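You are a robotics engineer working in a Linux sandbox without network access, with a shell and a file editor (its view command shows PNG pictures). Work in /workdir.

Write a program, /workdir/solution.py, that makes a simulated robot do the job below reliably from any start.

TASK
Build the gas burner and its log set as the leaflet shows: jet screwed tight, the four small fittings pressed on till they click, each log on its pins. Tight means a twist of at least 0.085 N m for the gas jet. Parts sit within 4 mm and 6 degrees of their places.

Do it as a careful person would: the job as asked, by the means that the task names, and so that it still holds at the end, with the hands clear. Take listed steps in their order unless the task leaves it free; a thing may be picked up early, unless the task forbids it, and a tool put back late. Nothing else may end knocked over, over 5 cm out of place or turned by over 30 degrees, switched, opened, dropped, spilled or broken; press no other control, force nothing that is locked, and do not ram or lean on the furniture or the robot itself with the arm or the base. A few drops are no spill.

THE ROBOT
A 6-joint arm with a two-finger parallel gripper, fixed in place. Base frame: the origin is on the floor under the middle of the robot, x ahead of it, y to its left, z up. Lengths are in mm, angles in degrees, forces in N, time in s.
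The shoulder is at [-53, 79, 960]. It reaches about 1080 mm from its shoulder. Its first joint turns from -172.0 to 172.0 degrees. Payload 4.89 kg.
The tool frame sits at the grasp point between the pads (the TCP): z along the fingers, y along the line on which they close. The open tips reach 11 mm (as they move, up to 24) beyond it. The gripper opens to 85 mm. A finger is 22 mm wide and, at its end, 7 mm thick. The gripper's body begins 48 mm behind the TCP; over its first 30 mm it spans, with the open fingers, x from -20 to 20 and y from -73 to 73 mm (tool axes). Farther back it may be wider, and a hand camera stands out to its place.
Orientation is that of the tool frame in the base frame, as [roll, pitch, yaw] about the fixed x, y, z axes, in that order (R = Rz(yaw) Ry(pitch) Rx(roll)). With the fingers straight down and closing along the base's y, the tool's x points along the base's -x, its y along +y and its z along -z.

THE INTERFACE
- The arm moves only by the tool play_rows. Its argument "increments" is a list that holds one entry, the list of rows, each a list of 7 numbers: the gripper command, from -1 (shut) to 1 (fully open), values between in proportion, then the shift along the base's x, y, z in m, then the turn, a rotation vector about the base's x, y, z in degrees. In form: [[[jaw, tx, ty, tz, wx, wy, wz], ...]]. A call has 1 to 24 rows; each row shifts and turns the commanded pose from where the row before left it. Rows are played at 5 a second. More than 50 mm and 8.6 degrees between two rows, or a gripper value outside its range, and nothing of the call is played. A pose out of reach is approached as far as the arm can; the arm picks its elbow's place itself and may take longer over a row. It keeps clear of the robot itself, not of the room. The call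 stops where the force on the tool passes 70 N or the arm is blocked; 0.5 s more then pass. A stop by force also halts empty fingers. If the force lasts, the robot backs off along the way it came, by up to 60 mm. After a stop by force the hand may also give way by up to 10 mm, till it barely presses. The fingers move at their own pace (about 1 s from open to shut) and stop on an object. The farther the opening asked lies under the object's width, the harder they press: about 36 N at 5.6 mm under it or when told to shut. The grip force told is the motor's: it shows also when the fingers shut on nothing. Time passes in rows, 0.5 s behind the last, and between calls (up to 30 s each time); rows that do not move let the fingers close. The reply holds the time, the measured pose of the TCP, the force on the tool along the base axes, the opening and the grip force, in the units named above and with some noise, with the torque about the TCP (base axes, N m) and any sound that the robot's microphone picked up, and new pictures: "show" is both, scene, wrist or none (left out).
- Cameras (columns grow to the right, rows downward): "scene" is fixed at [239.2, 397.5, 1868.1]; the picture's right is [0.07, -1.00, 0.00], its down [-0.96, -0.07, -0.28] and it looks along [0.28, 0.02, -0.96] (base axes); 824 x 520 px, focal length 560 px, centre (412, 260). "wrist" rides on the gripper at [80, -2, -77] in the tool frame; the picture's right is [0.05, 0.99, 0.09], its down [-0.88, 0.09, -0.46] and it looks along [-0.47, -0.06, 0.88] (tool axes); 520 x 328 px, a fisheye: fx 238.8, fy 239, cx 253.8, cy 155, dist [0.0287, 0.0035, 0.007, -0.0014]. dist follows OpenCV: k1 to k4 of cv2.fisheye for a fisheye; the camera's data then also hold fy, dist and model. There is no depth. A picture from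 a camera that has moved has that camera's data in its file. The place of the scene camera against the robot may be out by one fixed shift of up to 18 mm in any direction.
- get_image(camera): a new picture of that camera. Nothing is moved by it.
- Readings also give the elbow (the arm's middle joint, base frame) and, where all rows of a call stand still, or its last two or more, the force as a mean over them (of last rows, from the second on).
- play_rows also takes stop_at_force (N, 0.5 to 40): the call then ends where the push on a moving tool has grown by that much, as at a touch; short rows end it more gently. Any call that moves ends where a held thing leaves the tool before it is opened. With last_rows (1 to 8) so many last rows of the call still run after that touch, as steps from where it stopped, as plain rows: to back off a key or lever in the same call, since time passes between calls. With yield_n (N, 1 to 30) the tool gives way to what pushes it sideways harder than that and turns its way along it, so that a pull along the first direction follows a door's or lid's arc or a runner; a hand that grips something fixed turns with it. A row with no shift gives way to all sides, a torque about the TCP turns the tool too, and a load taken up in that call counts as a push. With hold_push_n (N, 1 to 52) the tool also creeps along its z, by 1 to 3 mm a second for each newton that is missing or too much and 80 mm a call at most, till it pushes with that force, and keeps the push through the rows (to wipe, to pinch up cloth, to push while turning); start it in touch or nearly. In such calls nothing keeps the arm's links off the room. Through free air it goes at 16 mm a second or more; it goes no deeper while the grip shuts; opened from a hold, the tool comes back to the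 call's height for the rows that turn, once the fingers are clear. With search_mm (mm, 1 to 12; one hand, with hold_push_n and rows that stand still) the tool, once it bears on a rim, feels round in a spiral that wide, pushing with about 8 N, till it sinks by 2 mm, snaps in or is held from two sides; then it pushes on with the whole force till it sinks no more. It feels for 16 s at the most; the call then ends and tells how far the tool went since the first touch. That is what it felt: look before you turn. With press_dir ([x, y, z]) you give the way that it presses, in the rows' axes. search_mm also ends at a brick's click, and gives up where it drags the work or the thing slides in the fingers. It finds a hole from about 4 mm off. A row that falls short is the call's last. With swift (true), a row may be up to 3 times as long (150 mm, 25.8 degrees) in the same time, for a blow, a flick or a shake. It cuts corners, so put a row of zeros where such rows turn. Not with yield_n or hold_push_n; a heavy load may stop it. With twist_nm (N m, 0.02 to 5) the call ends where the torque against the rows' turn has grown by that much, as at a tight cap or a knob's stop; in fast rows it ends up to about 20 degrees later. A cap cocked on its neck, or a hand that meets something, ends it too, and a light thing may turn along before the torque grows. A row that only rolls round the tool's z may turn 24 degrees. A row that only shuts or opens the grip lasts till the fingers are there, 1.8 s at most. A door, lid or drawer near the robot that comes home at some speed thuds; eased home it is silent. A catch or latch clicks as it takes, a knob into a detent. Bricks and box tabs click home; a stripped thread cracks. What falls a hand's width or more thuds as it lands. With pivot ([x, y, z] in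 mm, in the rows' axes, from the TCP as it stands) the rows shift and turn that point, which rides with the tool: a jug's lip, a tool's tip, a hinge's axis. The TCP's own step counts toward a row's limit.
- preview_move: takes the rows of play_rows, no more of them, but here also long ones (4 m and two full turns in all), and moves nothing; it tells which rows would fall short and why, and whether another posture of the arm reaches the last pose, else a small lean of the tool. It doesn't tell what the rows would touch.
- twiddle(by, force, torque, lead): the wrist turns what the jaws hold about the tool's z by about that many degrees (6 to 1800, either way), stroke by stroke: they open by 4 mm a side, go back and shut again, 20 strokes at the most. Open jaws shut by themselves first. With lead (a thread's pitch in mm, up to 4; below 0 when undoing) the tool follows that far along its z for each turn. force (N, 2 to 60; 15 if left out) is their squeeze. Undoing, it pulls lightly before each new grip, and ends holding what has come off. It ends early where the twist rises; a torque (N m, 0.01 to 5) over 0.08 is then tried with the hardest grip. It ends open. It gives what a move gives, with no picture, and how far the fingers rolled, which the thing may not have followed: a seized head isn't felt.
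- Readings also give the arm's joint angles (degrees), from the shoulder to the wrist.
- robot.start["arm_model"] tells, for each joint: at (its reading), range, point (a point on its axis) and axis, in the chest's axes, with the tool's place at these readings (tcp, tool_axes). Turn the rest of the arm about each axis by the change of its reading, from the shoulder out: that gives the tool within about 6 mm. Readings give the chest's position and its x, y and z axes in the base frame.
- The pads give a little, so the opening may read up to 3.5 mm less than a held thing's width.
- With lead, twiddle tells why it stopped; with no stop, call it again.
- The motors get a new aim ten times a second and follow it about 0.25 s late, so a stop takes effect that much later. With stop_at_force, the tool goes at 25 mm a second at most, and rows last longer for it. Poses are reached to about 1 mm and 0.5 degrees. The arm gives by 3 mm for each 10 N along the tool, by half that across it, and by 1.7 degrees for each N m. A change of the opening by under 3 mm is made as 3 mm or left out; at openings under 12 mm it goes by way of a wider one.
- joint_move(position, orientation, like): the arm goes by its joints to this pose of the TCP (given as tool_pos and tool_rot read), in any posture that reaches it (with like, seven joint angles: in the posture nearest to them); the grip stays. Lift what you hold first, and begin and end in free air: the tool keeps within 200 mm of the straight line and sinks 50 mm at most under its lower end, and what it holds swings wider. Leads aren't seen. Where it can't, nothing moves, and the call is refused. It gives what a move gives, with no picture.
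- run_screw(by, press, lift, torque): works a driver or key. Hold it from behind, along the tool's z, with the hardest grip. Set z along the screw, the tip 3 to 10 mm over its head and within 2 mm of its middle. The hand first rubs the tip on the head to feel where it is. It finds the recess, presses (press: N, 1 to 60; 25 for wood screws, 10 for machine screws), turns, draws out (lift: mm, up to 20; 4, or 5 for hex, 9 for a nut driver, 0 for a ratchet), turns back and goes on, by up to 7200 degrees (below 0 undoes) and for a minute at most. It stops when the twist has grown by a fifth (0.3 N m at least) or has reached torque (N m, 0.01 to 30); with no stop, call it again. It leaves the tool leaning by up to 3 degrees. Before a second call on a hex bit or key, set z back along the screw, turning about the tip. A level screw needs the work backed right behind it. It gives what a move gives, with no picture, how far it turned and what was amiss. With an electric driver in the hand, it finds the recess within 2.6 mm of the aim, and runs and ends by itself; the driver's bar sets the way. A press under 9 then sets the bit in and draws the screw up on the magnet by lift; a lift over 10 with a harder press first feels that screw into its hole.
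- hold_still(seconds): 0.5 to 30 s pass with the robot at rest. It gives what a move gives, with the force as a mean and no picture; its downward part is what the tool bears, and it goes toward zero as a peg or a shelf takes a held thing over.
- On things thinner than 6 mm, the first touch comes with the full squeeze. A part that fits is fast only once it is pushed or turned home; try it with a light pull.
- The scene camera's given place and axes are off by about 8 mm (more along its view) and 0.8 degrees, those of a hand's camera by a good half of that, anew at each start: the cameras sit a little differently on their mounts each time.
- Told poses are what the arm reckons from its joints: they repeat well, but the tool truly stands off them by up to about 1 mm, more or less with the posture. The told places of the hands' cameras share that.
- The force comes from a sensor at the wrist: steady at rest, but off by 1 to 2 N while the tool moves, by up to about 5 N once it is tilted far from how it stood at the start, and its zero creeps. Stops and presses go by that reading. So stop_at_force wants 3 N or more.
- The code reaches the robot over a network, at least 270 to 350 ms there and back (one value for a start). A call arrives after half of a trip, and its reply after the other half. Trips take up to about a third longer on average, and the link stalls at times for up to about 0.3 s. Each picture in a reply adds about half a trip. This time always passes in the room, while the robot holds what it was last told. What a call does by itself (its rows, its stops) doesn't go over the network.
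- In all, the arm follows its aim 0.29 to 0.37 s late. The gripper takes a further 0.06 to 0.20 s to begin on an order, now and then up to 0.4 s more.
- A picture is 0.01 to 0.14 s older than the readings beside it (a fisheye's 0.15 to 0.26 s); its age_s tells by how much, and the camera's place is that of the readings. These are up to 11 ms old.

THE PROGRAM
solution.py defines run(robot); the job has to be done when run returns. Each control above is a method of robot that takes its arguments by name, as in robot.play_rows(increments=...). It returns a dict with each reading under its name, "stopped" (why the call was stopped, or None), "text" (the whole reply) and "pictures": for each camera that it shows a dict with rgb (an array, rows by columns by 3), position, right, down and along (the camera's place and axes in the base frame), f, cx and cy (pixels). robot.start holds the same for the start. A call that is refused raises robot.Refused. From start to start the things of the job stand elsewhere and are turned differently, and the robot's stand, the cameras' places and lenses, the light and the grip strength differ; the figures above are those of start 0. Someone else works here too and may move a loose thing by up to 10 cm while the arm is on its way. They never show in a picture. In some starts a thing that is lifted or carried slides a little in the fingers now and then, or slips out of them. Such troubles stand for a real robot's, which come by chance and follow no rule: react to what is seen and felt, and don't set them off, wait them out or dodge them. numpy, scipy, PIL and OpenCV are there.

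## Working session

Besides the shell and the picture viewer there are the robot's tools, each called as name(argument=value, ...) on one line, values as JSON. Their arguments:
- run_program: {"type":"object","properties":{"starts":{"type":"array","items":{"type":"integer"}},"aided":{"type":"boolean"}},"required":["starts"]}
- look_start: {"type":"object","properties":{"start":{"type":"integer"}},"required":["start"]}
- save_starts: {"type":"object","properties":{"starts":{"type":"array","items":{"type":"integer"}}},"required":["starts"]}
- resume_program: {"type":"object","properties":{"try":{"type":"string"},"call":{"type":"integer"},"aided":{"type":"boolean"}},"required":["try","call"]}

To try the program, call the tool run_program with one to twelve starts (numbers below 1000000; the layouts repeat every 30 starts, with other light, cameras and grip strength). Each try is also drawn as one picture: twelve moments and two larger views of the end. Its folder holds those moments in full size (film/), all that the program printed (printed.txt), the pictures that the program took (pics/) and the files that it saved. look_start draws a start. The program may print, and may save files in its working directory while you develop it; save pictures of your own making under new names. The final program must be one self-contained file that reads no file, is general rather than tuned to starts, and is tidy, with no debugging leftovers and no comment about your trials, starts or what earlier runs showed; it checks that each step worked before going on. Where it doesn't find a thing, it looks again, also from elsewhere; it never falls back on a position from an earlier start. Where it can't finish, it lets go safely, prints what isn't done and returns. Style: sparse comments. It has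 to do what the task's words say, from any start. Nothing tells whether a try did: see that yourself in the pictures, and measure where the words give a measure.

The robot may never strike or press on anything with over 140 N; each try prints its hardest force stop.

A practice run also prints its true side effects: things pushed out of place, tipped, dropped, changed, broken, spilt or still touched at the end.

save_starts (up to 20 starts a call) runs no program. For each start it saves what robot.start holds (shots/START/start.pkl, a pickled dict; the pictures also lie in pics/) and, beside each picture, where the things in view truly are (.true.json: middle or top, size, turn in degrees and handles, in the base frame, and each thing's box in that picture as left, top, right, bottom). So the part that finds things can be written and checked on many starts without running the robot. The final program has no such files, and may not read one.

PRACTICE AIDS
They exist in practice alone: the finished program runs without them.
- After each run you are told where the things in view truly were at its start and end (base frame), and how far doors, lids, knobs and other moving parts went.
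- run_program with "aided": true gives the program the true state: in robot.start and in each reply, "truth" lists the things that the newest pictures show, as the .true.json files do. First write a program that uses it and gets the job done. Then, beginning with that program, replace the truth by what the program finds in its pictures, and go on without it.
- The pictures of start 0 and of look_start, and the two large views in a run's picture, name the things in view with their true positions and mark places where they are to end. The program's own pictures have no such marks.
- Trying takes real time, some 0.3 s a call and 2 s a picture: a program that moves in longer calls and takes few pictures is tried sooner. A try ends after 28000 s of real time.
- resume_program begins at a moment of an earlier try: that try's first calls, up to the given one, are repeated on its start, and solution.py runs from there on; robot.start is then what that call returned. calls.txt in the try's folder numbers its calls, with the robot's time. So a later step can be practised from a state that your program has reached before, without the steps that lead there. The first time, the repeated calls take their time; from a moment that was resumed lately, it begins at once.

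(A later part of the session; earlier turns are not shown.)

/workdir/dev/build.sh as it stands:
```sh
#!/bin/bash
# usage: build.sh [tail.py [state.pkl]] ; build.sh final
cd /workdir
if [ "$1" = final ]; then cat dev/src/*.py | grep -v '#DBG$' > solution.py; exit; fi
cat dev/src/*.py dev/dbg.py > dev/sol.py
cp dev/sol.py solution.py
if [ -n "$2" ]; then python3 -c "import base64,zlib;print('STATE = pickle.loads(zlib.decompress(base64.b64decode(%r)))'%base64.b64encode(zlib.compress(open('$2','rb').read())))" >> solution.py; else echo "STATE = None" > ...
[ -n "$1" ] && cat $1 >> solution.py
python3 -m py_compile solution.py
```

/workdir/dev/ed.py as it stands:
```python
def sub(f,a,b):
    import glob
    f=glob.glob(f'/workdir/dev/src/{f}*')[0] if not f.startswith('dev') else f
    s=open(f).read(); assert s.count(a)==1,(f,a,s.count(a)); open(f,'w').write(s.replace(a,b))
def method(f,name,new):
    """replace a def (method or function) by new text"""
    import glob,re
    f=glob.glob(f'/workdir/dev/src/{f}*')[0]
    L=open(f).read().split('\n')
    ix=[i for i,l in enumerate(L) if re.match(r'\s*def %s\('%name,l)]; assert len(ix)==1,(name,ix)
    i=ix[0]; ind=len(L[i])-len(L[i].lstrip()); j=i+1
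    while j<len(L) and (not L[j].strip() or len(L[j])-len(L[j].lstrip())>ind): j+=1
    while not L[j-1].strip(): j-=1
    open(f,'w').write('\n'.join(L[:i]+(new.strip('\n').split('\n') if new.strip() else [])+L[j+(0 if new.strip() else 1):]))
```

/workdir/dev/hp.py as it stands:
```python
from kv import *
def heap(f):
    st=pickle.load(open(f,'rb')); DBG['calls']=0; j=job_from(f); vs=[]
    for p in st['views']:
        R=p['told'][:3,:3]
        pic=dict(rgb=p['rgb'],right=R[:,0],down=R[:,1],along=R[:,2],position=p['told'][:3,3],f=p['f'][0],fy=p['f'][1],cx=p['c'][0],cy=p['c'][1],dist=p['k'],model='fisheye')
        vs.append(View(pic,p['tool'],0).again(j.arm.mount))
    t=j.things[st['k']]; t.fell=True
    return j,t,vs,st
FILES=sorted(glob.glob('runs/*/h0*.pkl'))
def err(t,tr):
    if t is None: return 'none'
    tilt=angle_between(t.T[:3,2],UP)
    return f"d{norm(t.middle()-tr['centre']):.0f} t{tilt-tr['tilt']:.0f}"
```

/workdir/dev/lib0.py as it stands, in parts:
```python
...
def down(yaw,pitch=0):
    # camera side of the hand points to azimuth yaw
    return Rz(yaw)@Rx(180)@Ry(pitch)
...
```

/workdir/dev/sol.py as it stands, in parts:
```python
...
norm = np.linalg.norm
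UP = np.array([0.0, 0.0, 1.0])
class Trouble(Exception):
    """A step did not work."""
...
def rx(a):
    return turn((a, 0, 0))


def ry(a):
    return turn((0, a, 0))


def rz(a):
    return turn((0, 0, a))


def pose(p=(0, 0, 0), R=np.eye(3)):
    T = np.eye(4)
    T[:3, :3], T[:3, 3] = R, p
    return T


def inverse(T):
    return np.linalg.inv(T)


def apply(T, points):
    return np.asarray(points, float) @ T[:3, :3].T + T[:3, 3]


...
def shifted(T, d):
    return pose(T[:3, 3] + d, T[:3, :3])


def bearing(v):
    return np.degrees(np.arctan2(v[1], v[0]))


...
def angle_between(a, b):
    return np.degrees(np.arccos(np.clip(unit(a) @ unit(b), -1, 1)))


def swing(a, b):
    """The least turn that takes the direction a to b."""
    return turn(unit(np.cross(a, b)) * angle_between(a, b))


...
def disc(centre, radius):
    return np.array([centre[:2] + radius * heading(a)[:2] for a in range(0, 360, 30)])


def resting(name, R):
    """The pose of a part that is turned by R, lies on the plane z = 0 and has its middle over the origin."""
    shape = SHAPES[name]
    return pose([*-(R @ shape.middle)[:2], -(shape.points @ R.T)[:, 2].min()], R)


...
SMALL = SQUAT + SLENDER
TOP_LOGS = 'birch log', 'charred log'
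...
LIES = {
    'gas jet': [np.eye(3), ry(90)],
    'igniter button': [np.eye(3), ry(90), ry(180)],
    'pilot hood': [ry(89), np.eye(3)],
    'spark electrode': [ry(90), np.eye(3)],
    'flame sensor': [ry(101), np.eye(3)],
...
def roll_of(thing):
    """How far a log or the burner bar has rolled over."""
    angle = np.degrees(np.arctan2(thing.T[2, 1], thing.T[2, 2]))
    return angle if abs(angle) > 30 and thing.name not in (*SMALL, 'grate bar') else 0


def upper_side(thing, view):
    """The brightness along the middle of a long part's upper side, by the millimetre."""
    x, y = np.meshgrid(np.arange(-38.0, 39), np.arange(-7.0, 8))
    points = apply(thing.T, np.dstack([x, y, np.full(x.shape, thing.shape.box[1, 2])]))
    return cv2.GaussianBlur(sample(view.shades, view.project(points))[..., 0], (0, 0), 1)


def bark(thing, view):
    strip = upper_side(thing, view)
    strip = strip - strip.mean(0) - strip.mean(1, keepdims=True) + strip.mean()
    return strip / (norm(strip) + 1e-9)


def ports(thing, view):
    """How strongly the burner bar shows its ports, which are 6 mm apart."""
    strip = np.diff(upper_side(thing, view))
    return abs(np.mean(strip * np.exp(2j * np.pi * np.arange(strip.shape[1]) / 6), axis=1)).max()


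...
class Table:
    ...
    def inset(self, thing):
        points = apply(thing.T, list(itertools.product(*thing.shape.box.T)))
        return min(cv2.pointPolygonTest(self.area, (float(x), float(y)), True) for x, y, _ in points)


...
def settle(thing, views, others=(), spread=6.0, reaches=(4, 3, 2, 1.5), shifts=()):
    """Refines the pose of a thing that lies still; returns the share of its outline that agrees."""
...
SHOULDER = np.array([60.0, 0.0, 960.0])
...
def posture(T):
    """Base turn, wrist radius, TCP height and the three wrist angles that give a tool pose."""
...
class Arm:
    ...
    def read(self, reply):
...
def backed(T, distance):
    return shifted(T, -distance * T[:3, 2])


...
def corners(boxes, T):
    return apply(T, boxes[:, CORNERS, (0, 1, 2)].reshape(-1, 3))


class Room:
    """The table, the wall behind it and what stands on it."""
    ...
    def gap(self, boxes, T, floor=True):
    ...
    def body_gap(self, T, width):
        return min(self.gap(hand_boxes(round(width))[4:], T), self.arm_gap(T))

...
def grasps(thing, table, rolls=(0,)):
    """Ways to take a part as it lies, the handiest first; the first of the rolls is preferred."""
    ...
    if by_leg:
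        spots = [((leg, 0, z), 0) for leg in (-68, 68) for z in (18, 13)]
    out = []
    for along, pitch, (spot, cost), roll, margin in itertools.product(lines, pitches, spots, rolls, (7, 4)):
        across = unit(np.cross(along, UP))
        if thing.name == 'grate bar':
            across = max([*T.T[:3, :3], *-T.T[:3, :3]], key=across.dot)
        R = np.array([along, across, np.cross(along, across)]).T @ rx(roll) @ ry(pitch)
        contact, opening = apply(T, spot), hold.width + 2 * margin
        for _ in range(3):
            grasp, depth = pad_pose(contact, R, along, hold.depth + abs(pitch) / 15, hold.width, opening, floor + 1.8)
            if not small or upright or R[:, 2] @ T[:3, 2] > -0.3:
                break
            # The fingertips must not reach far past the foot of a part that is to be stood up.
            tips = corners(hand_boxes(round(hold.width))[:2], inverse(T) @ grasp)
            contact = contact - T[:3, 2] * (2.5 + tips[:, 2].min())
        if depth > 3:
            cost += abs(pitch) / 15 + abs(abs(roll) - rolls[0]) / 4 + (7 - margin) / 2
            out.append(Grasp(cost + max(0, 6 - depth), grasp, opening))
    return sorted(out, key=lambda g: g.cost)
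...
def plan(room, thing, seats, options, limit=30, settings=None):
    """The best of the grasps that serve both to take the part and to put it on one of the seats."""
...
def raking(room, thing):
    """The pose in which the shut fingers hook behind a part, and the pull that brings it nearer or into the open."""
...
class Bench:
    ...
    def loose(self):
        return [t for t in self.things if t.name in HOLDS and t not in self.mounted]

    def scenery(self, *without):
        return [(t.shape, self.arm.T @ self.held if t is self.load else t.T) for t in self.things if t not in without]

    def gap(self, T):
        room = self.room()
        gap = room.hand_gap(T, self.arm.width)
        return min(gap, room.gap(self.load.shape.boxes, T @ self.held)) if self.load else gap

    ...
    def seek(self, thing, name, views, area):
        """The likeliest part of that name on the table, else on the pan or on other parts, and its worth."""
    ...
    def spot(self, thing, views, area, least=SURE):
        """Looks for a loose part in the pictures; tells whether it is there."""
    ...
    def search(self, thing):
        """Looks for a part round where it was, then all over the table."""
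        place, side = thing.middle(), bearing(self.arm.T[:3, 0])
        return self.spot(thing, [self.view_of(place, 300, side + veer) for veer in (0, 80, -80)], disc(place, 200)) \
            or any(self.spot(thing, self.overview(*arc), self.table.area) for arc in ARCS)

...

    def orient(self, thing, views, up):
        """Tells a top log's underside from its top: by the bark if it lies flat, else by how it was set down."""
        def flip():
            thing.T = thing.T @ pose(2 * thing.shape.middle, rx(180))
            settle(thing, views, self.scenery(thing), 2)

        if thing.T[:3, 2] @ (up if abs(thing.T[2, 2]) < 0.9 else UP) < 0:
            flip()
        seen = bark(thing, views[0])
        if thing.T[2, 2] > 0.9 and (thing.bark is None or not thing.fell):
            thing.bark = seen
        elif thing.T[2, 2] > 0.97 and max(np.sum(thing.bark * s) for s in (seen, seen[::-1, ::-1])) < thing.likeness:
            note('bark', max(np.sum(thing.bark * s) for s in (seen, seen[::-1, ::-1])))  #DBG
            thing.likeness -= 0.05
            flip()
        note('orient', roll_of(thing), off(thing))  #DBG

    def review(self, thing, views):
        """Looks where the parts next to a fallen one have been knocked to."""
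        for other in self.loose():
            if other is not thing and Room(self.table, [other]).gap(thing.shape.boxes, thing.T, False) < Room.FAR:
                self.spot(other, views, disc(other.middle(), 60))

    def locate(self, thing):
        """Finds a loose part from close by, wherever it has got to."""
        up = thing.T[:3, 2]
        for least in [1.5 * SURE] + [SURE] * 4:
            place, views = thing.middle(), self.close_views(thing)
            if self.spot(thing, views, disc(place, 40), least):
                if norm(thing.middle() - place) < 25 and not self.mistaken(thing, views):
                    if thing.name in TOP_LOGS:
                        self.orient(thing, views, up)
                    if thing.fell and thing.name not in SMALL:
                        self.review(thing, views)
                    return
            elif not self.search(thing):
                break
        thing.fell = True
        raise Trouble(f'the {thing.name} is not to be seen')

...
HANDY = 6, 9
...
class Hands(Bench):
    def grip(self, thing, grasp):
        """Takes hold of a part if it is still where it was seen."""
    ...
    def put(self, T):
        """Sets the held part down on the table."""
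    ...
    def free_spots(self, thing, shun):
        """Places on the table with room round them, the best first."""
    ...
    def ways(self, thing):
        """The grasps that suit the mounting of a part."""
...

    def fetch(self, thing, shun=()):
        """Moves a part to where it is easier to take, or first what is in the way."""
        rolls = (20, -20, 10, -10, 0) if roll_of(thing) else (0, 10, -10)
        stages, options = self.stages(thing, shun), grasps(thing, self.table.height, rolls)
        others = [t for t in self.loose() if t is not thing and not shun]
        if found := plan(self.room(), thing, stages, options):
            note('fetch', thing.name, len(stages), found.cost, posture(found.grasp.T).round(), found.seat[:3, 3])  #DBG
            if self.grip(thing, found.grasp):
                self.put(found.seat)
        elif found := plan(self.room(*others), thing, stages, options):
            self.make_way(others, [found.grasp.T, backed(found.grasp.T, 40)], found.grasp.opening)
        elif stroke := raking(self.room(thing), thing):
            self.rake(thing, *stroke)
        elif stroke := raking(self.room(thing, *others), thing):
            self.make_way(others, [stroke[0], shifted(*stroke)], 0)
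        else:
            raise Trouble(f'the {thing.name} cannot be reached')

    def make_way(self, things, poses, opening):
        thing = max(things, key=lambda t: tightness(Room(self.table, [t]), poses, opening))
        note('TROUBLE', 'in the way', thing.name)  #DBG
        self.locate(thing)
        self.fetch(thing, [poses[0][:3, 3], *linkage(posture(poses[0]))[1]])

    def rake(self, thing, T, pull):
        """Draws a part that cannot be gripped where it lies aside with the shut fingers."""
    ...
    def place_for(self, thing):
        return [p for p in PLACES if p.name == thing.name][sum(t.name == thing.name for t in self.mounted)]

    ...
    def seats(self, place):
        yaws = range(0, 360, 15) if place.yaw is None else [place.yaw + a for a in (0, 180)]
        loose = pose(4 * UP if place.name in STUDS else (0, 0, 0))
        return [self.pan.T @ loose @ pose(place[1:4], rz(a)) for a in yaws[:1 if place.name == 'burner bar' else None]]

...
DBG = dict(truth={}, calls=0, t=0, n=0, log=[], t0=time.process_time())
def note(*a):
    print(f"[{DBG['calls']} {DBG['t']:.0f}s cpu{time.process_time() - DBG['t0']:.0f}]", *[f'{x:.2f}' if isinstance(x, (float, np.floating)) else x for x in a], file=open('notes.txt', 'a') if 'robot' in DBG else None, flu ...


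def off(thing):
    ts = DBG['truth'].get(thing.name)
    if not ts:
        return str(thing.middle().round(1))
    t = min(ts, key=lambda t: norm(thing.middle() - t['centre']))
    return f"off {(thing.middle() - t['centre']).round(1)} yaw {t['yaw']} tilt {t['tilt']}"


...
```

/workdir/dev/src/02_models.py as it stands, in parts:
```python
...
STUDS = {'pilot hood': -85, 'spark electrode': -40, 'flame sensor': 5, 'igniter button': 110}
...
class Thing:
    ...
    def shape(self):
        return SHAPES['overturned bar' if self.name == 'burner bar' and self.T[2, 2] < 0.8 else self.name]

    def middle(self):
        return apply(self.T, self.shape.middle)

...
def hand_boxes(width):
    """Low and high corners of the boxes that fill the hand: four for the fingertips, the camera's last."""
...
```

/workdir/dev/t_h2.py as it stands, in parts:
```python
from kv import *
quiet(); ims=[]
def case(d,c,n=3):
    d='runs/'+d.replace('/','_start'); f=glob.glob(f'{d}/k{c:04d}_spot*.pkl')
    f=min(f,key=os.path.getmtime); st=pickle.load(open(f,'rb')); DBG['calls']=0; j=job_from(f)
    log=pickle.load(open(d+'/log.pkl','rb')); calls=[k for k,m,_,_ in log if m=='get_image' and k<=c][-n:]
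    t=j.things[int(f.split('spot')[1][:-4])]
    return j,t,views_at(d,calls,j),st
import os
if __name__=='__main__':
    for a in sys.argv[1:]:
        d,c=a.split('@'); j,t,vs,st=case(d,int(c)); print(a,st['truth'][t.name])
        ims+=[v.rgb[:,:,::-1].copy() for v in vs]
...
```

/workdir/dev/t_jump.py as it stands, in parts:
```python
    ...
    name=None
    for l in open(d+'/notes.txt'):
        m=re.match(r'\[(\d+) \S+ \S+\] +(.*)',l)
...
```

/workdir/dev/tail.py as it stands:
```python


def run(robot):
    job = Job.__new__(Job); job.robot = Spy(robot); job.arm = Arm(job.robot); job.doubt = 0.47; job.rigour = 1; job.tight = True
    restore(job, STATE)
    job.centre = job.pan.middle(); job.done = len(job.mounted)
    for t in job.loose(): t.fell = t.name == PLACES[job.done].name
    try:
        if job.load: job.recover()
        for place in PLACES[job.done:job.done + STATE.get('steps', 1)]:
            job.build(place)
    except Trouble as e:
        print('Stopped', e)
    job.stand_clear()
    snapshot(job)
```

```bash
cd /workdir && cat > dev/t_h5.py <<'E'
from t_h2 import *
import re
o=[]
for d in sorted(glob.glob('runs/07[012]_start*')):
    m=re.search(r'\[(\d+) [^\]]*\] spot burner bar ([\d.]+)',open(d+'/notes.txt').read())
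    if float(m.group(2))<0.6: continue
    j,t,vs,st=case(d[5:].replace('_start','/'),int(m.group(1))); j.spot(t,vs,disc(t.middle(),40))
    o.append(np.round([1000*ports(t,v) for v in vs]).astype(int).tolist())
print(sorted(o))
E
OMP_NUM_THREADS=1 python3 dev/t_h5.py
```

```text
[[10, 17, 12], [14, 1, 16], [14, 3, 5], [14, 17, 1], [15, 20, 22], [16, 2, 3], [16, 21, 27], [16, 22, 21], [17, 15, 18], [17, 16, 20], [18, 19, 23], [20, 25, 29], [21, 30, 19], [22, 13, 30], [22, 15, 18], [22, 20, 24], [22, 24, 27], [23, 10, 23], [23, 11, 4], [23, 25, 21], [24, 20, 26], [25, 4, 5], [25, 4, 9], [25, 28, 34], [26, 30, 30], [27, 32, 27], [29, 3, 6], [30, 3, 6], [30, 27, 32], [30, 30, 28], [31, 22, 29], [31, 32, 19], [32, 26, 34], [33, 4, 7], [34, 36, 37], [35, 35, 38]]
```

```bash
cd /workdir && cat > dev/e8.py <<'E'
from ed import *
method('04', 'ports', '''
def shows_ports(thing, view):
    """Whether the burner bar's upper side has a row of ports, 6 mm apart."""
    strip = np.diff(upper_side(thing, view))
    return abs(np.mean(strip * np.exp(2j * np.pi * np.arange(strip.shape[1]) / 6), axis=1)).max() > 0.007
''')
method('07', 'orient', '''
    def orient(self, thing, views, up):
        """Tells a part's underside from its top: by bark or ports if it lies flat, else by how it was set down."""
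        def flip():
            thing.T = thing.T @ pose(2 * thing.shape.middle * UP, rx(180))
            settle(thing, views, self.scenery(thing), 2)

        if thing.name == 'burner bar':
            if thing.T[2, 2] < -0.9:
                flip()
            if thing.fell and thing.T[2, 2] > 0.9 and not any(shows_ports(thing, v) for v in views):
                flip()
        elif thing.name in TOP_LOGS:
            if thing.T[:3, 2] @ (up if abs(thing.T[2, 2]) < 0.9 else UP) < 0:
                flip()
            seen = bark(thing, views[0])
            if thing.T[2, 2] > 0.97:
                if thing.bark is None or not thing.fell:
                    thing.bark = seen
                note('bark', max(np.sum(thing.bark * s) for s in (seen, seen[::-1, ::-1])))  #DBG
                if max(np.sum(thing.bark * s) for s in (seen, seen[::-1, ::-1])) < thing.likeness:
                    thing.likeness -= 0.05
                    flip()
        if thing.fell: note('orient', roll_of(thing), off(thing))  #DBG
''')
sub('07', '''                    if thing.name in TOP_LOGS:
                        self.orient(thing, views, up)
''', '''                    self.orient(thing, views, up)
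''')
method('08', 'stages', '''
    def all_ways(self, thing):
        return grasps(thing, self.table.height, (20, -20, 10, -10, 0) if roll_of(thing) else (0, 10, -10))

    def stages(self, thing, shun, R, ways, seats, limit):
        """Spots and headings on the table at which a part that lies like R can be taken to one of the seats."""
        lie = resting(thing.name, R)
        options = ways(Thing(thing.name, shifted(lie, self.table.height * UP)))
        room, found, settings = self.room(thing), [], {}
        for spot, yaw in itertools.product(self.free_spots(thing, shun), range(0, 360, 30)):
            move = pose(spot, rz(yaw)) @ pose(-self.table.height * UP)
            there = Thing(thing.name, pose(spot, rz(yaw)) @ lie)
            if self.table.inset(there) > 20 \\
                    and all(room.gap(thing.shape.boxes, shifted(there.T, h * UP), False) > 12 for h in (0, 25, 50)):
                onward = plan(Room(self.table, room.things + [there]), there, seats,
                              [g._replace(T=move @ g.T) for g in options], limit, settings)
                found += [pose(spot, rz(yaw))] * bool(onward)
            if len(found) > 7:
                break
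        return found

    def next_stages(self, thing, shun):
        """Poses on the table that bring a part nearer to being mounted: first righted, then as it lies."""
        name, roll = thing.name, roll_of(thing)
        R = thing.T[:3, :3] if name in STUDS else np.eye(3)
        R = ry(90) if R[2, 2] < -0.8 else R
        spots = self.stages(thing, shun, R, self.ways, self.seats(self.place_for(thing)), HANDY[name in SMALL])
        # A part that has rolled over is turned back by no more than 55 degrees at a time.
        righted = [T @ resting(name, R @ rx(roll - np.clip(roll, -55, 55))) for T in spots]
        yield righted
        if thing.fell and angle_between(R[2], thing.T[2, :3]) > 35:
            R = swing(thing.T[2, :3], UP) if name in SMALL else rx(np.sign(thing.T[2, 1]) * (abs(roll) or 98))
            yield [T @ resting(name, R) for T in self.stages(thing, shun, R, self.all_ways, righted, 16)]
''')
method('08', 'fetch', '''
    def fetch(self, thing, shun=()):
        """Moves a part to where it is easier to take, or first what is in the way."""
        options, stages = self.all_ways(thing), []
        for more in self.next_stages(thing, shun):
            stages += more
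            if found := plan(self.room(), thing, more, options):
                note('fetch', thing.name, len(stages), found.cost, posture(found.grasp.T).round(), found.seat[:3, 3])  #DBG
                if self.grip(thing, found.grasp):
                    self.put(found.seat)
                return
        others = [t for t in self.loose() if t is not thing and not shun]
        if found := plan(self.room(*others), thing, stages, options):
            T = found.grasp.T
            self.make_way(others, [T, backed(T, 40), found.seat @ inverse(thing.T) @ T], found.grasp.opening)
        elif stroke := raking(self.room(thing), thing):
            self.rake(thing, *stroke)
        elif stroke := raking(self.room(thing, *others), thing):
            self.make_way(others, [stroke[0], shifted(*stroke)], 0)
        else:
            raise Trouble(f'the {thing.name} cannot be reached')
''')
sub('08', "            R = swing(thing.T[2, :3], UP) if name in SMALL else rx(np.sign(thing.T[2, 1]) * (abs(roll) or 98))\n",
          "            R = max(LIES[name] + [lie.T for lie in LIES[name]], key=lambda lie: lie[2] @ thing.T[2, :3])\n")
E
PYTHONPATH=dev python3 dev/e8.py && dev/build.sh && cat > dev/t_h3.py <<'E'
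from t_h2 import *
import hp
for a in sys.argv[1:]:
    if '@' in a:
        d,c=a.split('@'); j,t,vs,st=case(d,int(c)); j.spot(t,vs,disc(t.middle(),40))
    else:
        j,t,vs,st=hp.heap(hp.FILES[int(a)]); vs=vs[6:]; j.spot(t,vs,disc(np.array(st['true']['centre']),40))
    j.review(t,vs); t0=time.time()
    o=f"{a} {t.name[:5]} tilt {angle_between(t.T[:3,2],UP):.0f} r {norm((t.middle()-SHOULDER)[:2]):.0f}"
    opts=j.all_ways(t)
    for s in j.next_stages(t,()):
        p=plan(j.room(),t,s,opts); o+=f" | {len(s)} {p and round(p.cost,1)} {time.time()-t0:.0f}s"
        if p: break
    print(o,flush=True)
E
export OMP_NUM_THREADS=1; (python3 dev/t_h3.py 078/485@515 078/487@336 078/489@385 078/489@112 0 1 4 6 8 > dev/a.out 2>&1 & python3 dev/t_h3.py 10 12 14 16 17 20 21 23 24 > dev/b.out 2>&1; wait); cat dev/a.out dev/b.out
```

```text
078/485@515 ash l tilt 123 r 673 | 8 None 12s | 8 4.5 30s
078/487@336 grate tilt 100 r 797 | 8 None 1s | 8 0.6 9s
078/489@385 burne tilt 180 r 798 | 8 None 9s | 0 None 30s
078/489@112 burne tilt 85 r 781 | 8 3.5 2s
0 grate tilt 98 r 826 | 8 None 0s | 8 0.6 14s
1 grate tilt 98 r 830 | 8 None 1s | 8 0.6 13s
4 grate tilt 113 r 892 | 8 None 0s | 8 1.8 11s
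6 grate tilt 14 r 737 | 8 0.0 0s
8 charr tilt 129 r 800 | 8 3.6 4s
10 grate tilt 99 r 920 | 8 None 1s | 8 1.8 15s
12 grate tilt 98 r 751 | 8 6.8 3s
14 grate tilt 31 r 872 | 8 3.1 1s
16 grate tilt 11 r 748 | 8 4.1 1s
17 oak l tilt 127 r 827 | 8 7.5 9s
20 grate tilt 98 r 557 | 8 13.9 7s
21 burne tilt 91 r 740 | 8 7.7 7s
23 grate tilt 90 r 708 | 8 14.7 1s
24 grate tilt 107 r 617 | 8 None 1s | 8 2.5 12s
```

```bash
cd /workdir && cat > dev/t_h6.py <<'E'
from t_h2 import *
j,t,vs,st=case('078/484',129); j.spot(t,vs,disc(np.array(st['truth']['burner bar'][0]['centre']),40)); j.orient(t,vs,UP); print(off(t),roll_of(t))
spots=j.stages(t,(),np.eye(3),j.ways,j.seats(j.place_for(t)),6)
for step in (55,62,68):
  for rolls in ((20,-20),(30,-30)):
    righted=[T@resting(t.name,rx(s*(180-step))) for T in spots for s in (1,-1)]
    p=plan(j.room(),t,righted,grasps(t,j.table.height,rolls))
    print(step,rolls,p and (round(p.cost,1),posture(p.grasp.T).round(),posture(p.seat@inverse(t.T)@p.grasp.T).round(), corners(hand_boxes(26)[:4],p.seat@inverse(t.T)@p.grasp.T)[:,2].min()-j.table.height),flush=True)
j,t,vs,st=case('078/489',385); print(off(t)); print(j.seek(t,t.name,vs,disc(t.middle(),40))[1]); j.spot(t,vs,disc(t.middle(),40)); print(off(t))
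E
OMP_NUM_THREADS=1 python3 dev/t_h6.py
```

```text
off [-0.3  0.7 -1. ] yaw -38.0 tilt 180 178.49325319496688
55 (20, -20) None
55 (30, -30) None
62 (20, -20) None
62 (30, -30) None
68 (20, -20) None
68 (30, -30) None
off [-104.2 -208.9    0.5] yaw 62.0 tilt 90
0.21483077274428472
off [-104.2 -208.9    0.5] yaw 62.0 tilt 90
```

```bash
cd /workdir && cat > dev/t_h6.py <<'E'
from t_h2 import *
j,t,vs,st=case('078/484',129); j.spot(t,vs,disc(np.array(st['truth']['burner bar'][0]['centre']),40)); j.orient(t,vs,UP); print(off(t),roll_of(t))
spots=j.stages(t,(),np.eye(3),j.ways,j.seats(j.place_for(t)),6)
t.T=spots[0]@resting(t.name,rx(180))
for step in (55,62,68):
  for rolls in ((20,-20),(30,-30)):
    righted=[T@resting(t.name,rx(s*(180-step))) for T in spots for s in (1,)]
    opts=grasps(t,j.table.height,rolls)
    p=plan(j.room(),t,righted,opts)
    print(step,rolls,len(opts),p and (round(p.cost,1),posture(p.grasp.T).round(),posture(p.seat@inverse(t.T)@p.grasp.T).round(), corners(hand_boxes(26)[:4],p.seat@inverse(t.T)@p.grasp.T)[:,2].min()-j.table.height),flush=True)
E
OMP_NUM_THREADS=1 python3 dev/t_h6.py; grep -E '^\[(32[6-9]|3[3-5][0-9]) ' runs/078_start491/notes.txt | cut -c1-170
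```

```text
off [-0.3  0.7 -1. ] yaw -38.0 tilt 180 178.49325319496688
55 (20, -20) 0 None
55 (30, -30) 0 None
62 (20, -20) 0 None
62 (30, -30) 0 None
68 (20, -20) 0 None
68 (30, -30) 0 None
[326 1604s cpu959] spot burner bar 0.29 off [ -4.2 -11.3  12.7] yaw -79.0 tilt 90
[326 1604s cpu961] spot oak log 0.57 off [ 0.5 -0.5 -0.1] yaw -149.0 tilt 0
[326 1604s cpu963] spot ash log 0.66 off [ 0.2 -0.  -0.1] yaw 28.0 tilt 0
[326 1604s cpu966] fetch burner bar 8 2.83 [ 30. 692. 805. -19.  85. 109.] [501.61 709.61 745.22]
[330 1645s cpu966] last look 0.60 [-1.03 -0.2   0.  ] off [ -5.2 -11.5  12.7] yaw -79.0 tilt 90
[333 1651s cpu966] gripped 19.90 [0.3 0.5 2.6] [-0.13  0.66  1.32]
[334 1653s cpu966] lifted 19.20 [-0.1  0.2 -2. ] [-0.15 -0.06  0.02]
[336 1658s cpu967] measure 4 [-0.01  0.08 -0.03] [ 0.05 -0.01 -0.17] 0.83 off [12.3  0.1 12.2] yaw 30.0 tilt 65
[340 1666s cpu967]    > play_rows stopped in row 5: TOUCH {} [0.0, 0.4, -1.3] 18.90
[340 1666s cpu967] put 11.11 [ 0.   0.4 -1.3]
[351 1697s cpu1002] spot burner bar 0.45 off [ 0.1 -1.3 -1. ] yaw 30.0 tilt 90
[351 1697s cpu1014] fetch burner bar 8 13.02 [ 55. 709. 760.  -4.  99.  26.] [491.02 708.39 754.68]
[354 1732s cpu1014] last look 0.40 [2.15 0.79 0.  ] off [ 2.2 -0.5 -1. ] yaw 30.0 tilt 90
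[357 1739s cpu1014] gripped 17.80 [-0.7 -0.8  0.6] [-0.56  0.02  0.04]
[358 1741s cpu1014] lifted 17.80 [-1.2 -0.3 -1.6] [ 0.   -0.07  0.05]
```

```bash
cd /workdir && cat > dev/e9.py <<'E'
from ed import *
method('08', 'all_ways', '''
    def all_ways(self, thing):
        rolls = (0,) if thing.name == 'burner bar' else (20, -20, 10, -10, 0)
        return grasps(thing, self.table.height, rolls if roll_of(thing) else (0, 10, -10))
''')
sub('08', '''        # A part that has rolled over is turned back by no more than 55 degrees at a time.
        righted = [T @ resting(name, R @ rx(roll - np.clip(roll, -55, 55))) for T in spots]
''', '''        # A part that has rolled over is turned back in steps, the bar high enough for the leaning hand.
        step, above = (55, 0) if name != 'burner bar' or not roll else (50, 12) if abs(roll) < 135 else (64, 30)
        righted = [shifted(T @ resting(name, R @ rx(roll - np.clip(roll, -step, step))), above * UP) for T in spots]
''')
sub('06', '''        contact, opening = apply(T, spot), hold.width + 2 * margin
''', '''        contact, opening = apply(T, spot), hold.width + 2 * margin
        if roll_of(thing):
            contact[2] = max(contact[2], floor + 13)
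''')
E
PYTHONPATH=dev python3 dev/e9.py && dev/build.sh && cat > dev/t_h6.py <<'E'
from t_h2 import *
j,t,vs,st=case('078/484',129); j.spot(t,vs,disc(np.array(st['truth']['burner bar'][0]['centre']),40)); j.orient(t,vs,UP); print(off(t),roll_of(t))
for _ in range(4):
    opts=j.all_ways(t)
    for k,s in enumerate(j.next_stages(t,())):
        p=plan(j.room(),t,s,opts)
        if p: break
    T=p.seat@inverse(t.T)@p.grasp.T
    print(round(roll_of(t)),k,len(s),round(p.cost,1),posture(p.grasp.T).round(),posture(T).round(),j.room(t).body_gap(T,36),flush=True)
    t.T=p.seat; r=roll_of(t); print('  ->',r)
    t.T=pose([*t.middle()[:2],j.table.height],rz(bearing(t.T[:3,0])))@resting(t.name,rx(round(r/90)*90))
E
OMP_NUM_THREADS=1 python3 dev/t_h6.py
```

```text
off [-0.3  0.7 -1. ] yaw -38.0 tilt 180 178.49325319496688
178 0 8 9.7 [ 65. 795. 764.   3.  76. 103.] [109. 590. 790.  41. 146. -54.] 9.376438189643181
  -> 114.49325319496688
90 0 8 2.8 [ 93. 659. 765.   0.  90. 123.] [ 88. 493. 777.  50.  89.  89.] 14.934307471065722
  -> 40.0
0 0 8 0.0 [ 89. 655. 765.   0.  90.  89.] [ 93. 656. 765.   0.  90. 123.] 26.253804232907346
  -> 0
0 0 8 0.0 [ 93. 656. 765.   0.  90. 123.] [ 93. 656. 765.   0.  90. 123.] 26.253804232907438
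  -> 0
```

```bash
cd /workdir; ls; ls dev dev/src dev/bak; ls runs | tail -5; cat dev/build.sh; cat dev/sum.sh; wc -l dev/src/*
```

```text
__pycache__
d0044_spot.jpg
d0045_spot.jpg
d0046_spot.jpg
d0047_spot.jpg
d0049_spot.jpg
d0069_spot.jpg
d0070_spot.jpg
d0071_spot.jpg
d0072_spot.jpg
d0073_spot.jpg
d0074_spot.jpg
d0076_spot.jpg
d0077_spot.jpg
d0078_spot.jpg
d0079_spot.jpg
d0080_spot.jpg
d0082_spot.jpg
d0083_spot.jpg
d0084_spot.jpg
d0085_spot.jpg
d0086_spot.jpg
d0087_spot.jpg
d0088_spot.jpg
d0090_spot.jpg
d0092_spot.jpg
d0093_spot.jpg
d0095_spot.jpg
d0096_spot.jpg
d0097_spot.jpg
d0099_spot.jpg
d0106_spot.jpg
d0112_spot.jpg
d0113_spot.jpg
d0123_spot.jpg
d0128_spot.jpg
d0129_spot.jpg
d0135_spot.jpg
d0182_spot.jpg
d0336_spot.jpg
d0385_spot.jpg
d0515_spot.jpg
dev
pics
runs
shots
solution.py
start0
dev:
a.out
all0.pkl
all1.pkl
b.out
bak
build.sh
cache
calls.py
col.pkl
crop.py
data.py
dbg.py
dv.py
e1.py
e2.py
e3.py
e4.py
e5.py
e6.py
e7.py
e8.py
e9.py
ecommon.py
ed.py
ex1.py
ex2.py
ex3.py
ex4.py
ex5.py
ex6.py
ex7.py
ex8.py
ex9.py
face0.pkl
face1.pkl
final_074.py
fit.py
geo.py
hp.py
kv.py
lib0.py
m0.png
m1.png
m2.png
m3.png
m34.png
m4.png
m_bar.py
m_big.py
m_pan.py
m_pan2.py
m_small.py
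meas2.pkl
meas3_0.pkl
meas3_1.pkl
mj.py
mont.py
offl.py
pan0.pkl
pc.py
reach.py
rm.py
slips.py
sol.py
src
st.pkl
sum.sh
sum2.py
t.out
t.png
t.py
t1.py
t2.py
t_a.py
t_all.py
t_all2.py
t_b.py
t_bar.py
t_bark.py
t_btn.py
t_ch.py
t_chk.py
t_chk2.py
t_col.py
t_col2.py
t_face.py
t_find.py
t_flip.py
t_flip2.py
t_fold.py
t_h.py
t_h0.py
t_h1.py
t_h2.py
t_h3.py
t_h4.py
t_h5.py
t_h6.py
t_jump.py
t_leaf.py
t_lf2.py
t_lf3.py
t_meas.py
t_meas2.py
t_meas3.py
t_ms.py
t_ms2.py
t_pan.py
t_pic.py
t_plan.py
t_reg.py
t_rk.py
t_sv.py
t_w2.py
t_worth.py
t_wrong.py
tail.py
tail2.py
tail3.py
tail4.py
tr.py
v.png
v1.png
view.py

dev/bak:
1
10
11
12
13
14
15
16
17
2
3
4
5
6
7
8
9

dev/src:
01_geometry.py
02_models.py
03_vision.py
04_finding.py
05_arm.py
06_grasps.py
07_bench.py
08_hands.py
09_job.py
078_start487
078_start488
078_start489
078_start490
078_start491
#!/bin/bash
# usage: build.sh [tail.py [state.pkl]] ; build.sh final
cd /workdir
if [ "$1" = final ]; then cat dev/src/*.py | grep -v '#DBG$' > solution.py; exit; fi
cat dev/src/*.py dev/dbg.py > dev/sol.py
cp dev/sol.py solution.py
if [ -n "$2" ]; then python3 -c "import base64,zlib;print('STATE = pickle.loads(zlib.decompress(base64.b64decode(%r)))'%base64.b64encode(zlib.compress(open('$2','rb').read())))" >> solution.py; else echo "STATE = None" >> solution.py; fi
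[ -n "$1" ] && cat $1 >> solution.py
python3 -m py_compile solution.py
#!/bin/bash
# short summary of runs: sum.sh 029
cd /workdir
for d in $(ls -dv runs/$1_start*); do echo -n "== ${d#runs/}"; python3 - $d <<'P'
import sys,re
o=''; ease=0
for l in open(sys.argv[1]+'/notes.txt'):
    m=re.match(r'\[(\d+) \S+ \S+\] +(.*)',l)
    if not m: continue
    c,t=m.groups(); w=t.split()
    if 'TOUCH' in t: pass
    if t.startswith('try'): ease+=1
    if t.startswith('check'):
        a=re.findall(r'\] (\d\.\d\d) ',t)[0]; o+=f" {w[1][:2]}"+(a[1:] if float(a)<(0.55 if w[1] in('grate','ash') else 0.72) else '')+(f"x{ease}" if ease>1 else ''); ease=0
    elif t.startswith('JUDGE'): o+=' '+t
    elif t.startswith('TROUBLE'): o+=f"\n   [{c} {t[8:110].replace('the part slipped out of the fingers','SLIP')}]"
    elif t.startswith('fetch'): o+=' f'
    elif t.startswith('rake '): o+=f' RAKE@{c}'
    elif t.startswith('spot'):
        a=float(re.findall(r' (\d(?:\.\d\d)?) ',t)[0])
        if a<0.55: o+=f' (spot@{c} {a})'
    elif t.startswith('last look'):
        if float(w[2])<0.55: o+=f' (last@{c} {w[2]})'
    elif t.startswith('measure'):
        a=float(re.findall(r'\] (\d\.\d\d) ',t)[0])
        if a<0.52 or int(w[1])>10: o+=f' (meas@{c} {a})'
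    elif t.startswith('register'):
        if float(w[-1])<0.65: o+=f' (reg@{c} {w[-1]})'
    elif t.startswith('short'): o+=f' (short@{c})'
    elif t.startswith('>') and 'TOUCH' not in t and 'left the tool' not in t and 'twiddle' not in t and "'snap'" not in t: o+=f' <{c} {t[12:70]}>'
print(o)
P
done
   92 dev/src/01_geometry.py
  199 dev/src/02_models.py
  223 dev/src/03_vision.py
  349 dev/src/04_finding.py
  208 dev/src/05_arm.py
  158 dev/src/06_grasps.py
  269 dev/src/07_bench.py
  265 dev/src/08_hands.py
  201 dev/src/09_job.py
 1964 total
```

```bash
cd /workdir; cp -r dev/src dev/bak/18; rm -f d0*_spot.jpg; cat dev/src/01_geometry.py dev/src/02_models.py
```

```text
"""Builds the gas log burner: jet, burner bar, four fittings, two grate bars, five logs.

Lengths are in mm and angles in degrees; a pose is a 4 x 4 matrix in the base frame.
"""
import itertools
from collections import namedtuple
from contextlib import suppress
from functools import lru_cache

import cv2
import numpy as np
from scipy.spatial import ConvexHull, KDTree
from scipy.spatial.transform import Rotation

norm = np.linalg.norm
UP = np.array([0.0, 0.0, 1.0])


class Trouble(Exception):
    """A step did not work."""


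# ---------------------------------------------------------------- poses

def unit(v):
    v = np.asarray(v, float)
    return v / np.maximum(norm(v, axis=-1, keepdims=True), 1e-12)


def turn(vector):
    return cv2.Rodrigues(np.radians(np.asarray(vector, float)))[0]


def turn_vector(R):
    return Rotation.from_matrix(R).as_rotvec(degrees=True)


def rx(a):
    return turn((a, 0, 0))


def ry(a):
    return turn((0, a, 0))


def rz(a):
    return turn((0, 0, a))


def pose(p=(0, 0, 0), R=np.eye(3)):
    T = np.eye(4)
    T[:3, :3], T[:3, 3] = R, p
    return T


def inverse(T):
    return np.linalg.inv(T)


def apply(T, points):
    return np.asarray(points, float) @ T[:3, :3].T + T[:3, 3]


def twist(x):
    return pose(x[:3], turn(x[3:6]))


def shifted(T, d):
    return pose(T[:3, 3] + d, T[:3, :3])


def bearing(v):
    return np.degrees(np.arctan2(v[1], v[0]))


def heading(a):
    return rz(a)[:, 0]


def angle_between(a, b):
    return np.degrees(np.arccos(np.clip(unit(a) @ unit(b), -1, 1)))


def swing(a, b):
    """The least turn that takes the direction a to b."""
    return turn(unit(np.cross(a, b)) * angle_between(a, b))


def wrap(a, period=360):
    return (a + period / 2) % period - period / 2


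# ---------------------------------------------------------------- shapes of the kit

class Solid:
    """A convex piece of one material; trust tells how exact its outline is."""

    def __init__(self, tone, points, trust=1.0):
        self.tone, self.points, self.trust = tone, np.array(points, float), trust
        hull = ConvexHull(self.points)
        self.faces = self.points[hull.simplices]
        distinct = np.unique(np.round(hull.equations, 4), axis=0, return_index=True)[1]
        self.planes = hull.equations[distinct]
        self.box = np.array([self.points.min(0), self.points.max(0)])
        self.middle = self.box.mean(0)
        self.radius = norm(self.points - self.middle, axis=1).max()


class Shape:
    def __init__(self, *solids):
        self.solids, self.bulk = solids, [s for s in solids if s.tone != 'hole']
        self.points = np.vstack([s.points for s in self.bulk])
        self.box = np.array([self.points.min(0), self.points.max(0)])
        self.middle = self.box.mean(0)
        self.radius = norm(self.points - self.middle, axis=1).max()
        self.boxes = np.array([s.box for s in self.bulk])
        self.tone, self._skin = solids[0].tone, None

    def core(self):
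        """The solids of the main material."""
        return Shape(*[s for s in self.solids if s.tone == self.tone])

    def holds(self, points):
        return np.any([(points @ s.planes[:, :3].T + s.planes[:, 3]).max(-1) < 0 for s in self.bulk], axis=0)

    def skin(self):
        """Points all over the surface."""
        if self._skin is None:
            step = 3.0 if self.radius < 200 else 8.0
            points = []
            for a, b, c in np.vstack([s.faces for s in self.bulk]):
                n = int(max(norm(a - b), norm(b - c), norm(c - a)) / step) + 1
                i, j = np.nonzero(np.add.outer(np.arange(n + 1), np.arange(n + 1)) <= n)
                points.append(a + np.outer(i / n, b - a) + np.outer(j / n, c - a))
            points = np.vstack(points)
            self._skin = points[np.unique(np.floor(points / step), axis=0, return_index=True)[1]]
        return self._skin


def block(tone, xs, ys, zs, trust=1.0):
    return Solid(tone, list(itertools.product(xs, ys, zs)), trust)


def bevelled(tone, xs, ys, zs, bevel, trust=1.0):
    points = np.array(list(itertools.product(xs, ys, zs)))
    inward = bevel * np.sign(points.mean(0) - points)
    return Solid(tone, np.vstack([points + inward * (1 - axis) for axis in np.eye(3)]), trust)


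def lathe(tone, profile, at=(0, 0), sides=24, trust=1.0):
    angles = (np.arange(sides) + 0.5) * 2 * np.pi / sides
    return Solid(tone, [(at[0] + r * np.cos(a), at[1] + r * np.sin(a), z)
                        for r, z in profile for a in angles], trust)


def rod(tone, r, low, high, at=(0, 0), sides=24):
    return lathe(tone, [(r, low), (r, high)], at, sides)


def pin(low, high, at, tone='pin'):
    return lathe(tone, [(3.5, low), (3.5, high - 2.5), (2.3, high)], at, 16)


def log_shape(tone, half, r, axis, top, hole, pins=()):
    angles = np.arange(32) * np.pi / 16
    body = Solid(tone, [(x, r * np.cos(a), np.clip(axis + min(r, 21.4) * np.sin(a), 0, top))
                        for x in (-half, half) for a in angles], 0.1)
    holes = [rod('hole', 4.15, *span, (x, 0)) for x in (-hole, hole) for span in ((top - 1, top + 0.1), (-0.1, 1))]
    return Shape(body, *holes, *[pin(top, top + 15, (x, 0)) for x in pins])


def grate_shape():
    solids = [block('iron', (-76.6, 76.6), (-8.7, 8.7), (45.5, 55))]
    for s in (-1, 1):
        solids += [block('iron', (s * 59.3, s * 76.7), (-8.5, 8.5), (5.6, 45.5)),
                   block('iron', (s * 59.3, s * 76.7), (-15.6, 15.6), (0, 5.6)),
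                   pin(55, 77.5, (s * 45, 0))]
    return Shape(*solids)


def bar_shape():
    ports = [rod('hole', 0.85, 22.1, 22.25, (x, y), 8) for x in range(-99, 100, 6) for y in (-4.5, 4.5)]
    return Shape(block('shine', (-107.5, 112.5), (-12.3, 12.3), (21.2, 22.2), 0.4),
                 lathe('shine', [(14, 20.6), (10, 22.2)], (-122, 0), trust=0.4),
                 bevelled('steel', (-107.5, 112.9), (-12.7, 12.7), (4.2, 21.8), 1, 0.1),
                 lathe('steel', [(14.5, 0), (14.5, 20.4)], (-122, 0), trust=0.1),
                 block('pin', (112.9, 130.8), (-8.9, 8.9), (11, 12)),
                 block('steel', (112.9, 130.8), (-8.9, 8.9), (4, 11), 0.1),
                 rod('hole', 3.7, 11.5, 12.1, (122, 0)), *ports)


def overturned_bar_shape():
    return Shape(bevelled('shine', (-107.5, 112.9), (-12.7, 12.7), (4.2, 21.8), 1, 0.3),
                 lathe('shine', [(14.5, 0), (14.5, 20.4), (10, 22.2)], (-122, 0), trust=0.6),
                 block('shine', (112.9, 130.8), (-8.9, 8.9), (4, 12), 0.6),
                 rod('hole', 3.7, 3.9, 4.5, (122, 0)))


DECK = 16.0
SPINE = 17.5
STUDS = {'pilot hood': -85, 'spark electrode': -40, 'flame sensor': 5, 'igniter button': 110}
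STUD_ROW = -86.4


def pan_shape():
    solids = [bevelled('pan', (-154.8, 154.8), (-107.25, 107.25), (4, DECK), 1),
              block('pan', (-90, 90), (-50, 50), (0, 4)),
              block('label', (29.9, 82.1), (-92, -80.8), (DECK, DECK + 0.3)),
              rod('brass', 12, DECK, 22.2, (-122, SPINE), 6),
              rod('brass', 3.4, 22.2, 30, (-122, SPINE), 12),
              rod('pin', 7.9, DECK, 38, (122, SPINE)),
              rod('pin', 2.8, 38, 50, (122, SPINE), 12)]
    for x in STUDS.values():
        solids += [rod('brass', 10.4, DECK, 20.2, (x, STUD_ROW)),
                   pin(20.2, 30, (x, STUD_ROW), 'brass')]
    for x, y in itertools.product((-80, 80), (-68, 68)):
        solids.append(rod('pin', 2.8, DECK, 30, (x, SPINE + y), 12))
    return Shape(*solids)


SHAPES = {
    'burner pan': pan_shape(),
    'leaflet': Shape(block('card', (-210, 210), (4, 193), (0, 3)),
                     Solid('paper', [(x, y, z) for x in (-210, 210)
                                     for y, z in ((0, 0), (135, 265), (138, 263), (4, 0))])),
    'wooden rest': Shape(block('wood', (-62, 62), (-8, 8), (0, 6)),
                         *[block('wood', (s * 62, s * 78), (-25, 25), (0, 8)) for s in (-1, 1)]),
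    'gas jet': Shape(rod('brass', 10.3, 0, 12.2, sides=6),
                     lathe('brass', [(6, 12.2), (6, 16), (2.8, 19)])),
    'burner bar': bar_shape(),
    'overturned bar': overturned_bar_shape(),
    'pilot hood': Shape(lathe('brass', [(8.3, 0), (8.3, 15.3), (5, 19.2)]),
                        rod('brass', 4.9, 19.2, 27.8),
                        lathe('brass', [(8.8, 27.8), (8.8, 30.4), (2.5, 36)])),
    'spark electrode': Shape(lathe('white', [(8.4, 0), (8.4, 18), (5.4, 28.6)]),
                             rod('pin', 1.1, 28.6, 40, sides=8)),
    'flame sensor': Shape(lathe('copper', [(8.3, 0), (8.3, 14.7), (4.2, 17.7)]),
                          lathe('copper', [(4.2, 17.7), (4.2, 36), (1.8, 44)])),
    'igniter button': Shape(lathe('red', [(11.8, 0), (11.8, 18.2), (9.3, 21.2)]), rod('hole', 4.1, -0.1, 0.1)),
    'grate bar': grate_shape(),
    'oak log': log_shape('oak', 139.7, 23, 14.6, 34.2, 80, (-100, 0, 100)),
    'ash log': log_shape('ash', 114.8, 20, 15, 34.2, 80, (-58, 0, 58)),
    'birch log': log_shape('white', 74.6, 14.3, 10.8, 24.2, 49.7),
    'charred log': log_shape('iron', 69.8, 14.4, 10.8, 24.2, 45),
}
SHAPES['studs'] = Shape(*[s for s in SHAPES['burner pan'].solids if s.tone != 'pan'])


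class Thing:
    def __init__(self, name, T, fell=False):
        self.name, self.T, self.fell = name, T, fell
        self.bark, self.likeness = None, 0.45

    @property
    def shape(self):
        return SHAPES['overturned bar' if self.name == 'burner bar' and self.T[2, 2] < 0.8 else self.name]

    def middle(self):
        return apply(self.T, self.shape.middle)

    def spin(self, angle):
        centre = apply(self.T, self.shape.core().middle)
        self.T = pose(centre, rz(angle)) @ pose(-centre) @ self.T


# ---------------------------------------------------------------- shape of the hand

def tip_reach(width):
    """How far the fingertips reach beyond the TCP."""
    return np.sqrt(57.5 ** 2 - (width / 2 - 5.6) ** 2) - 33


@lru_cache(None)
def hand_boxes(width):
    """Low and high corners of the boxes that fill the hand: four for the fingertips, the camera's last."""
    z, h = tip_reach(width), width / 2
    boxes = []
    for half, inner, outer, back, front in ((11, h, h + 7.5, z - 38, z), (9, h + 7.5, h + 12.5, z - 38, z - 6),
                                            (14, h + 1, h + 32, z - 62, z - 38),
                                            (20, min(h + 1, 8), max(h + 32, 68), -88, z - 62)):
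        boxes += [((-half, s * inner, back), (half, s * outer, front)) for s in (-1, 1)]
    boxes += [((-20, -45, -106), (20, 45, -62)), ((-40, -40, -290), (40, 40, -104)),
              ((-60, -21, -125), (-20, 21, -85)), ((40, -20, -132), (102, 20, -82))]
    return np.sort(np.array(boxes, float), axis=1)


@lru_cache(None)
def hand_shape(width):
    return Shape(*[block('hand', *(box + [[-0.8], [0.8]]).T) for box in hand_boxes(width)[:-1]])
```

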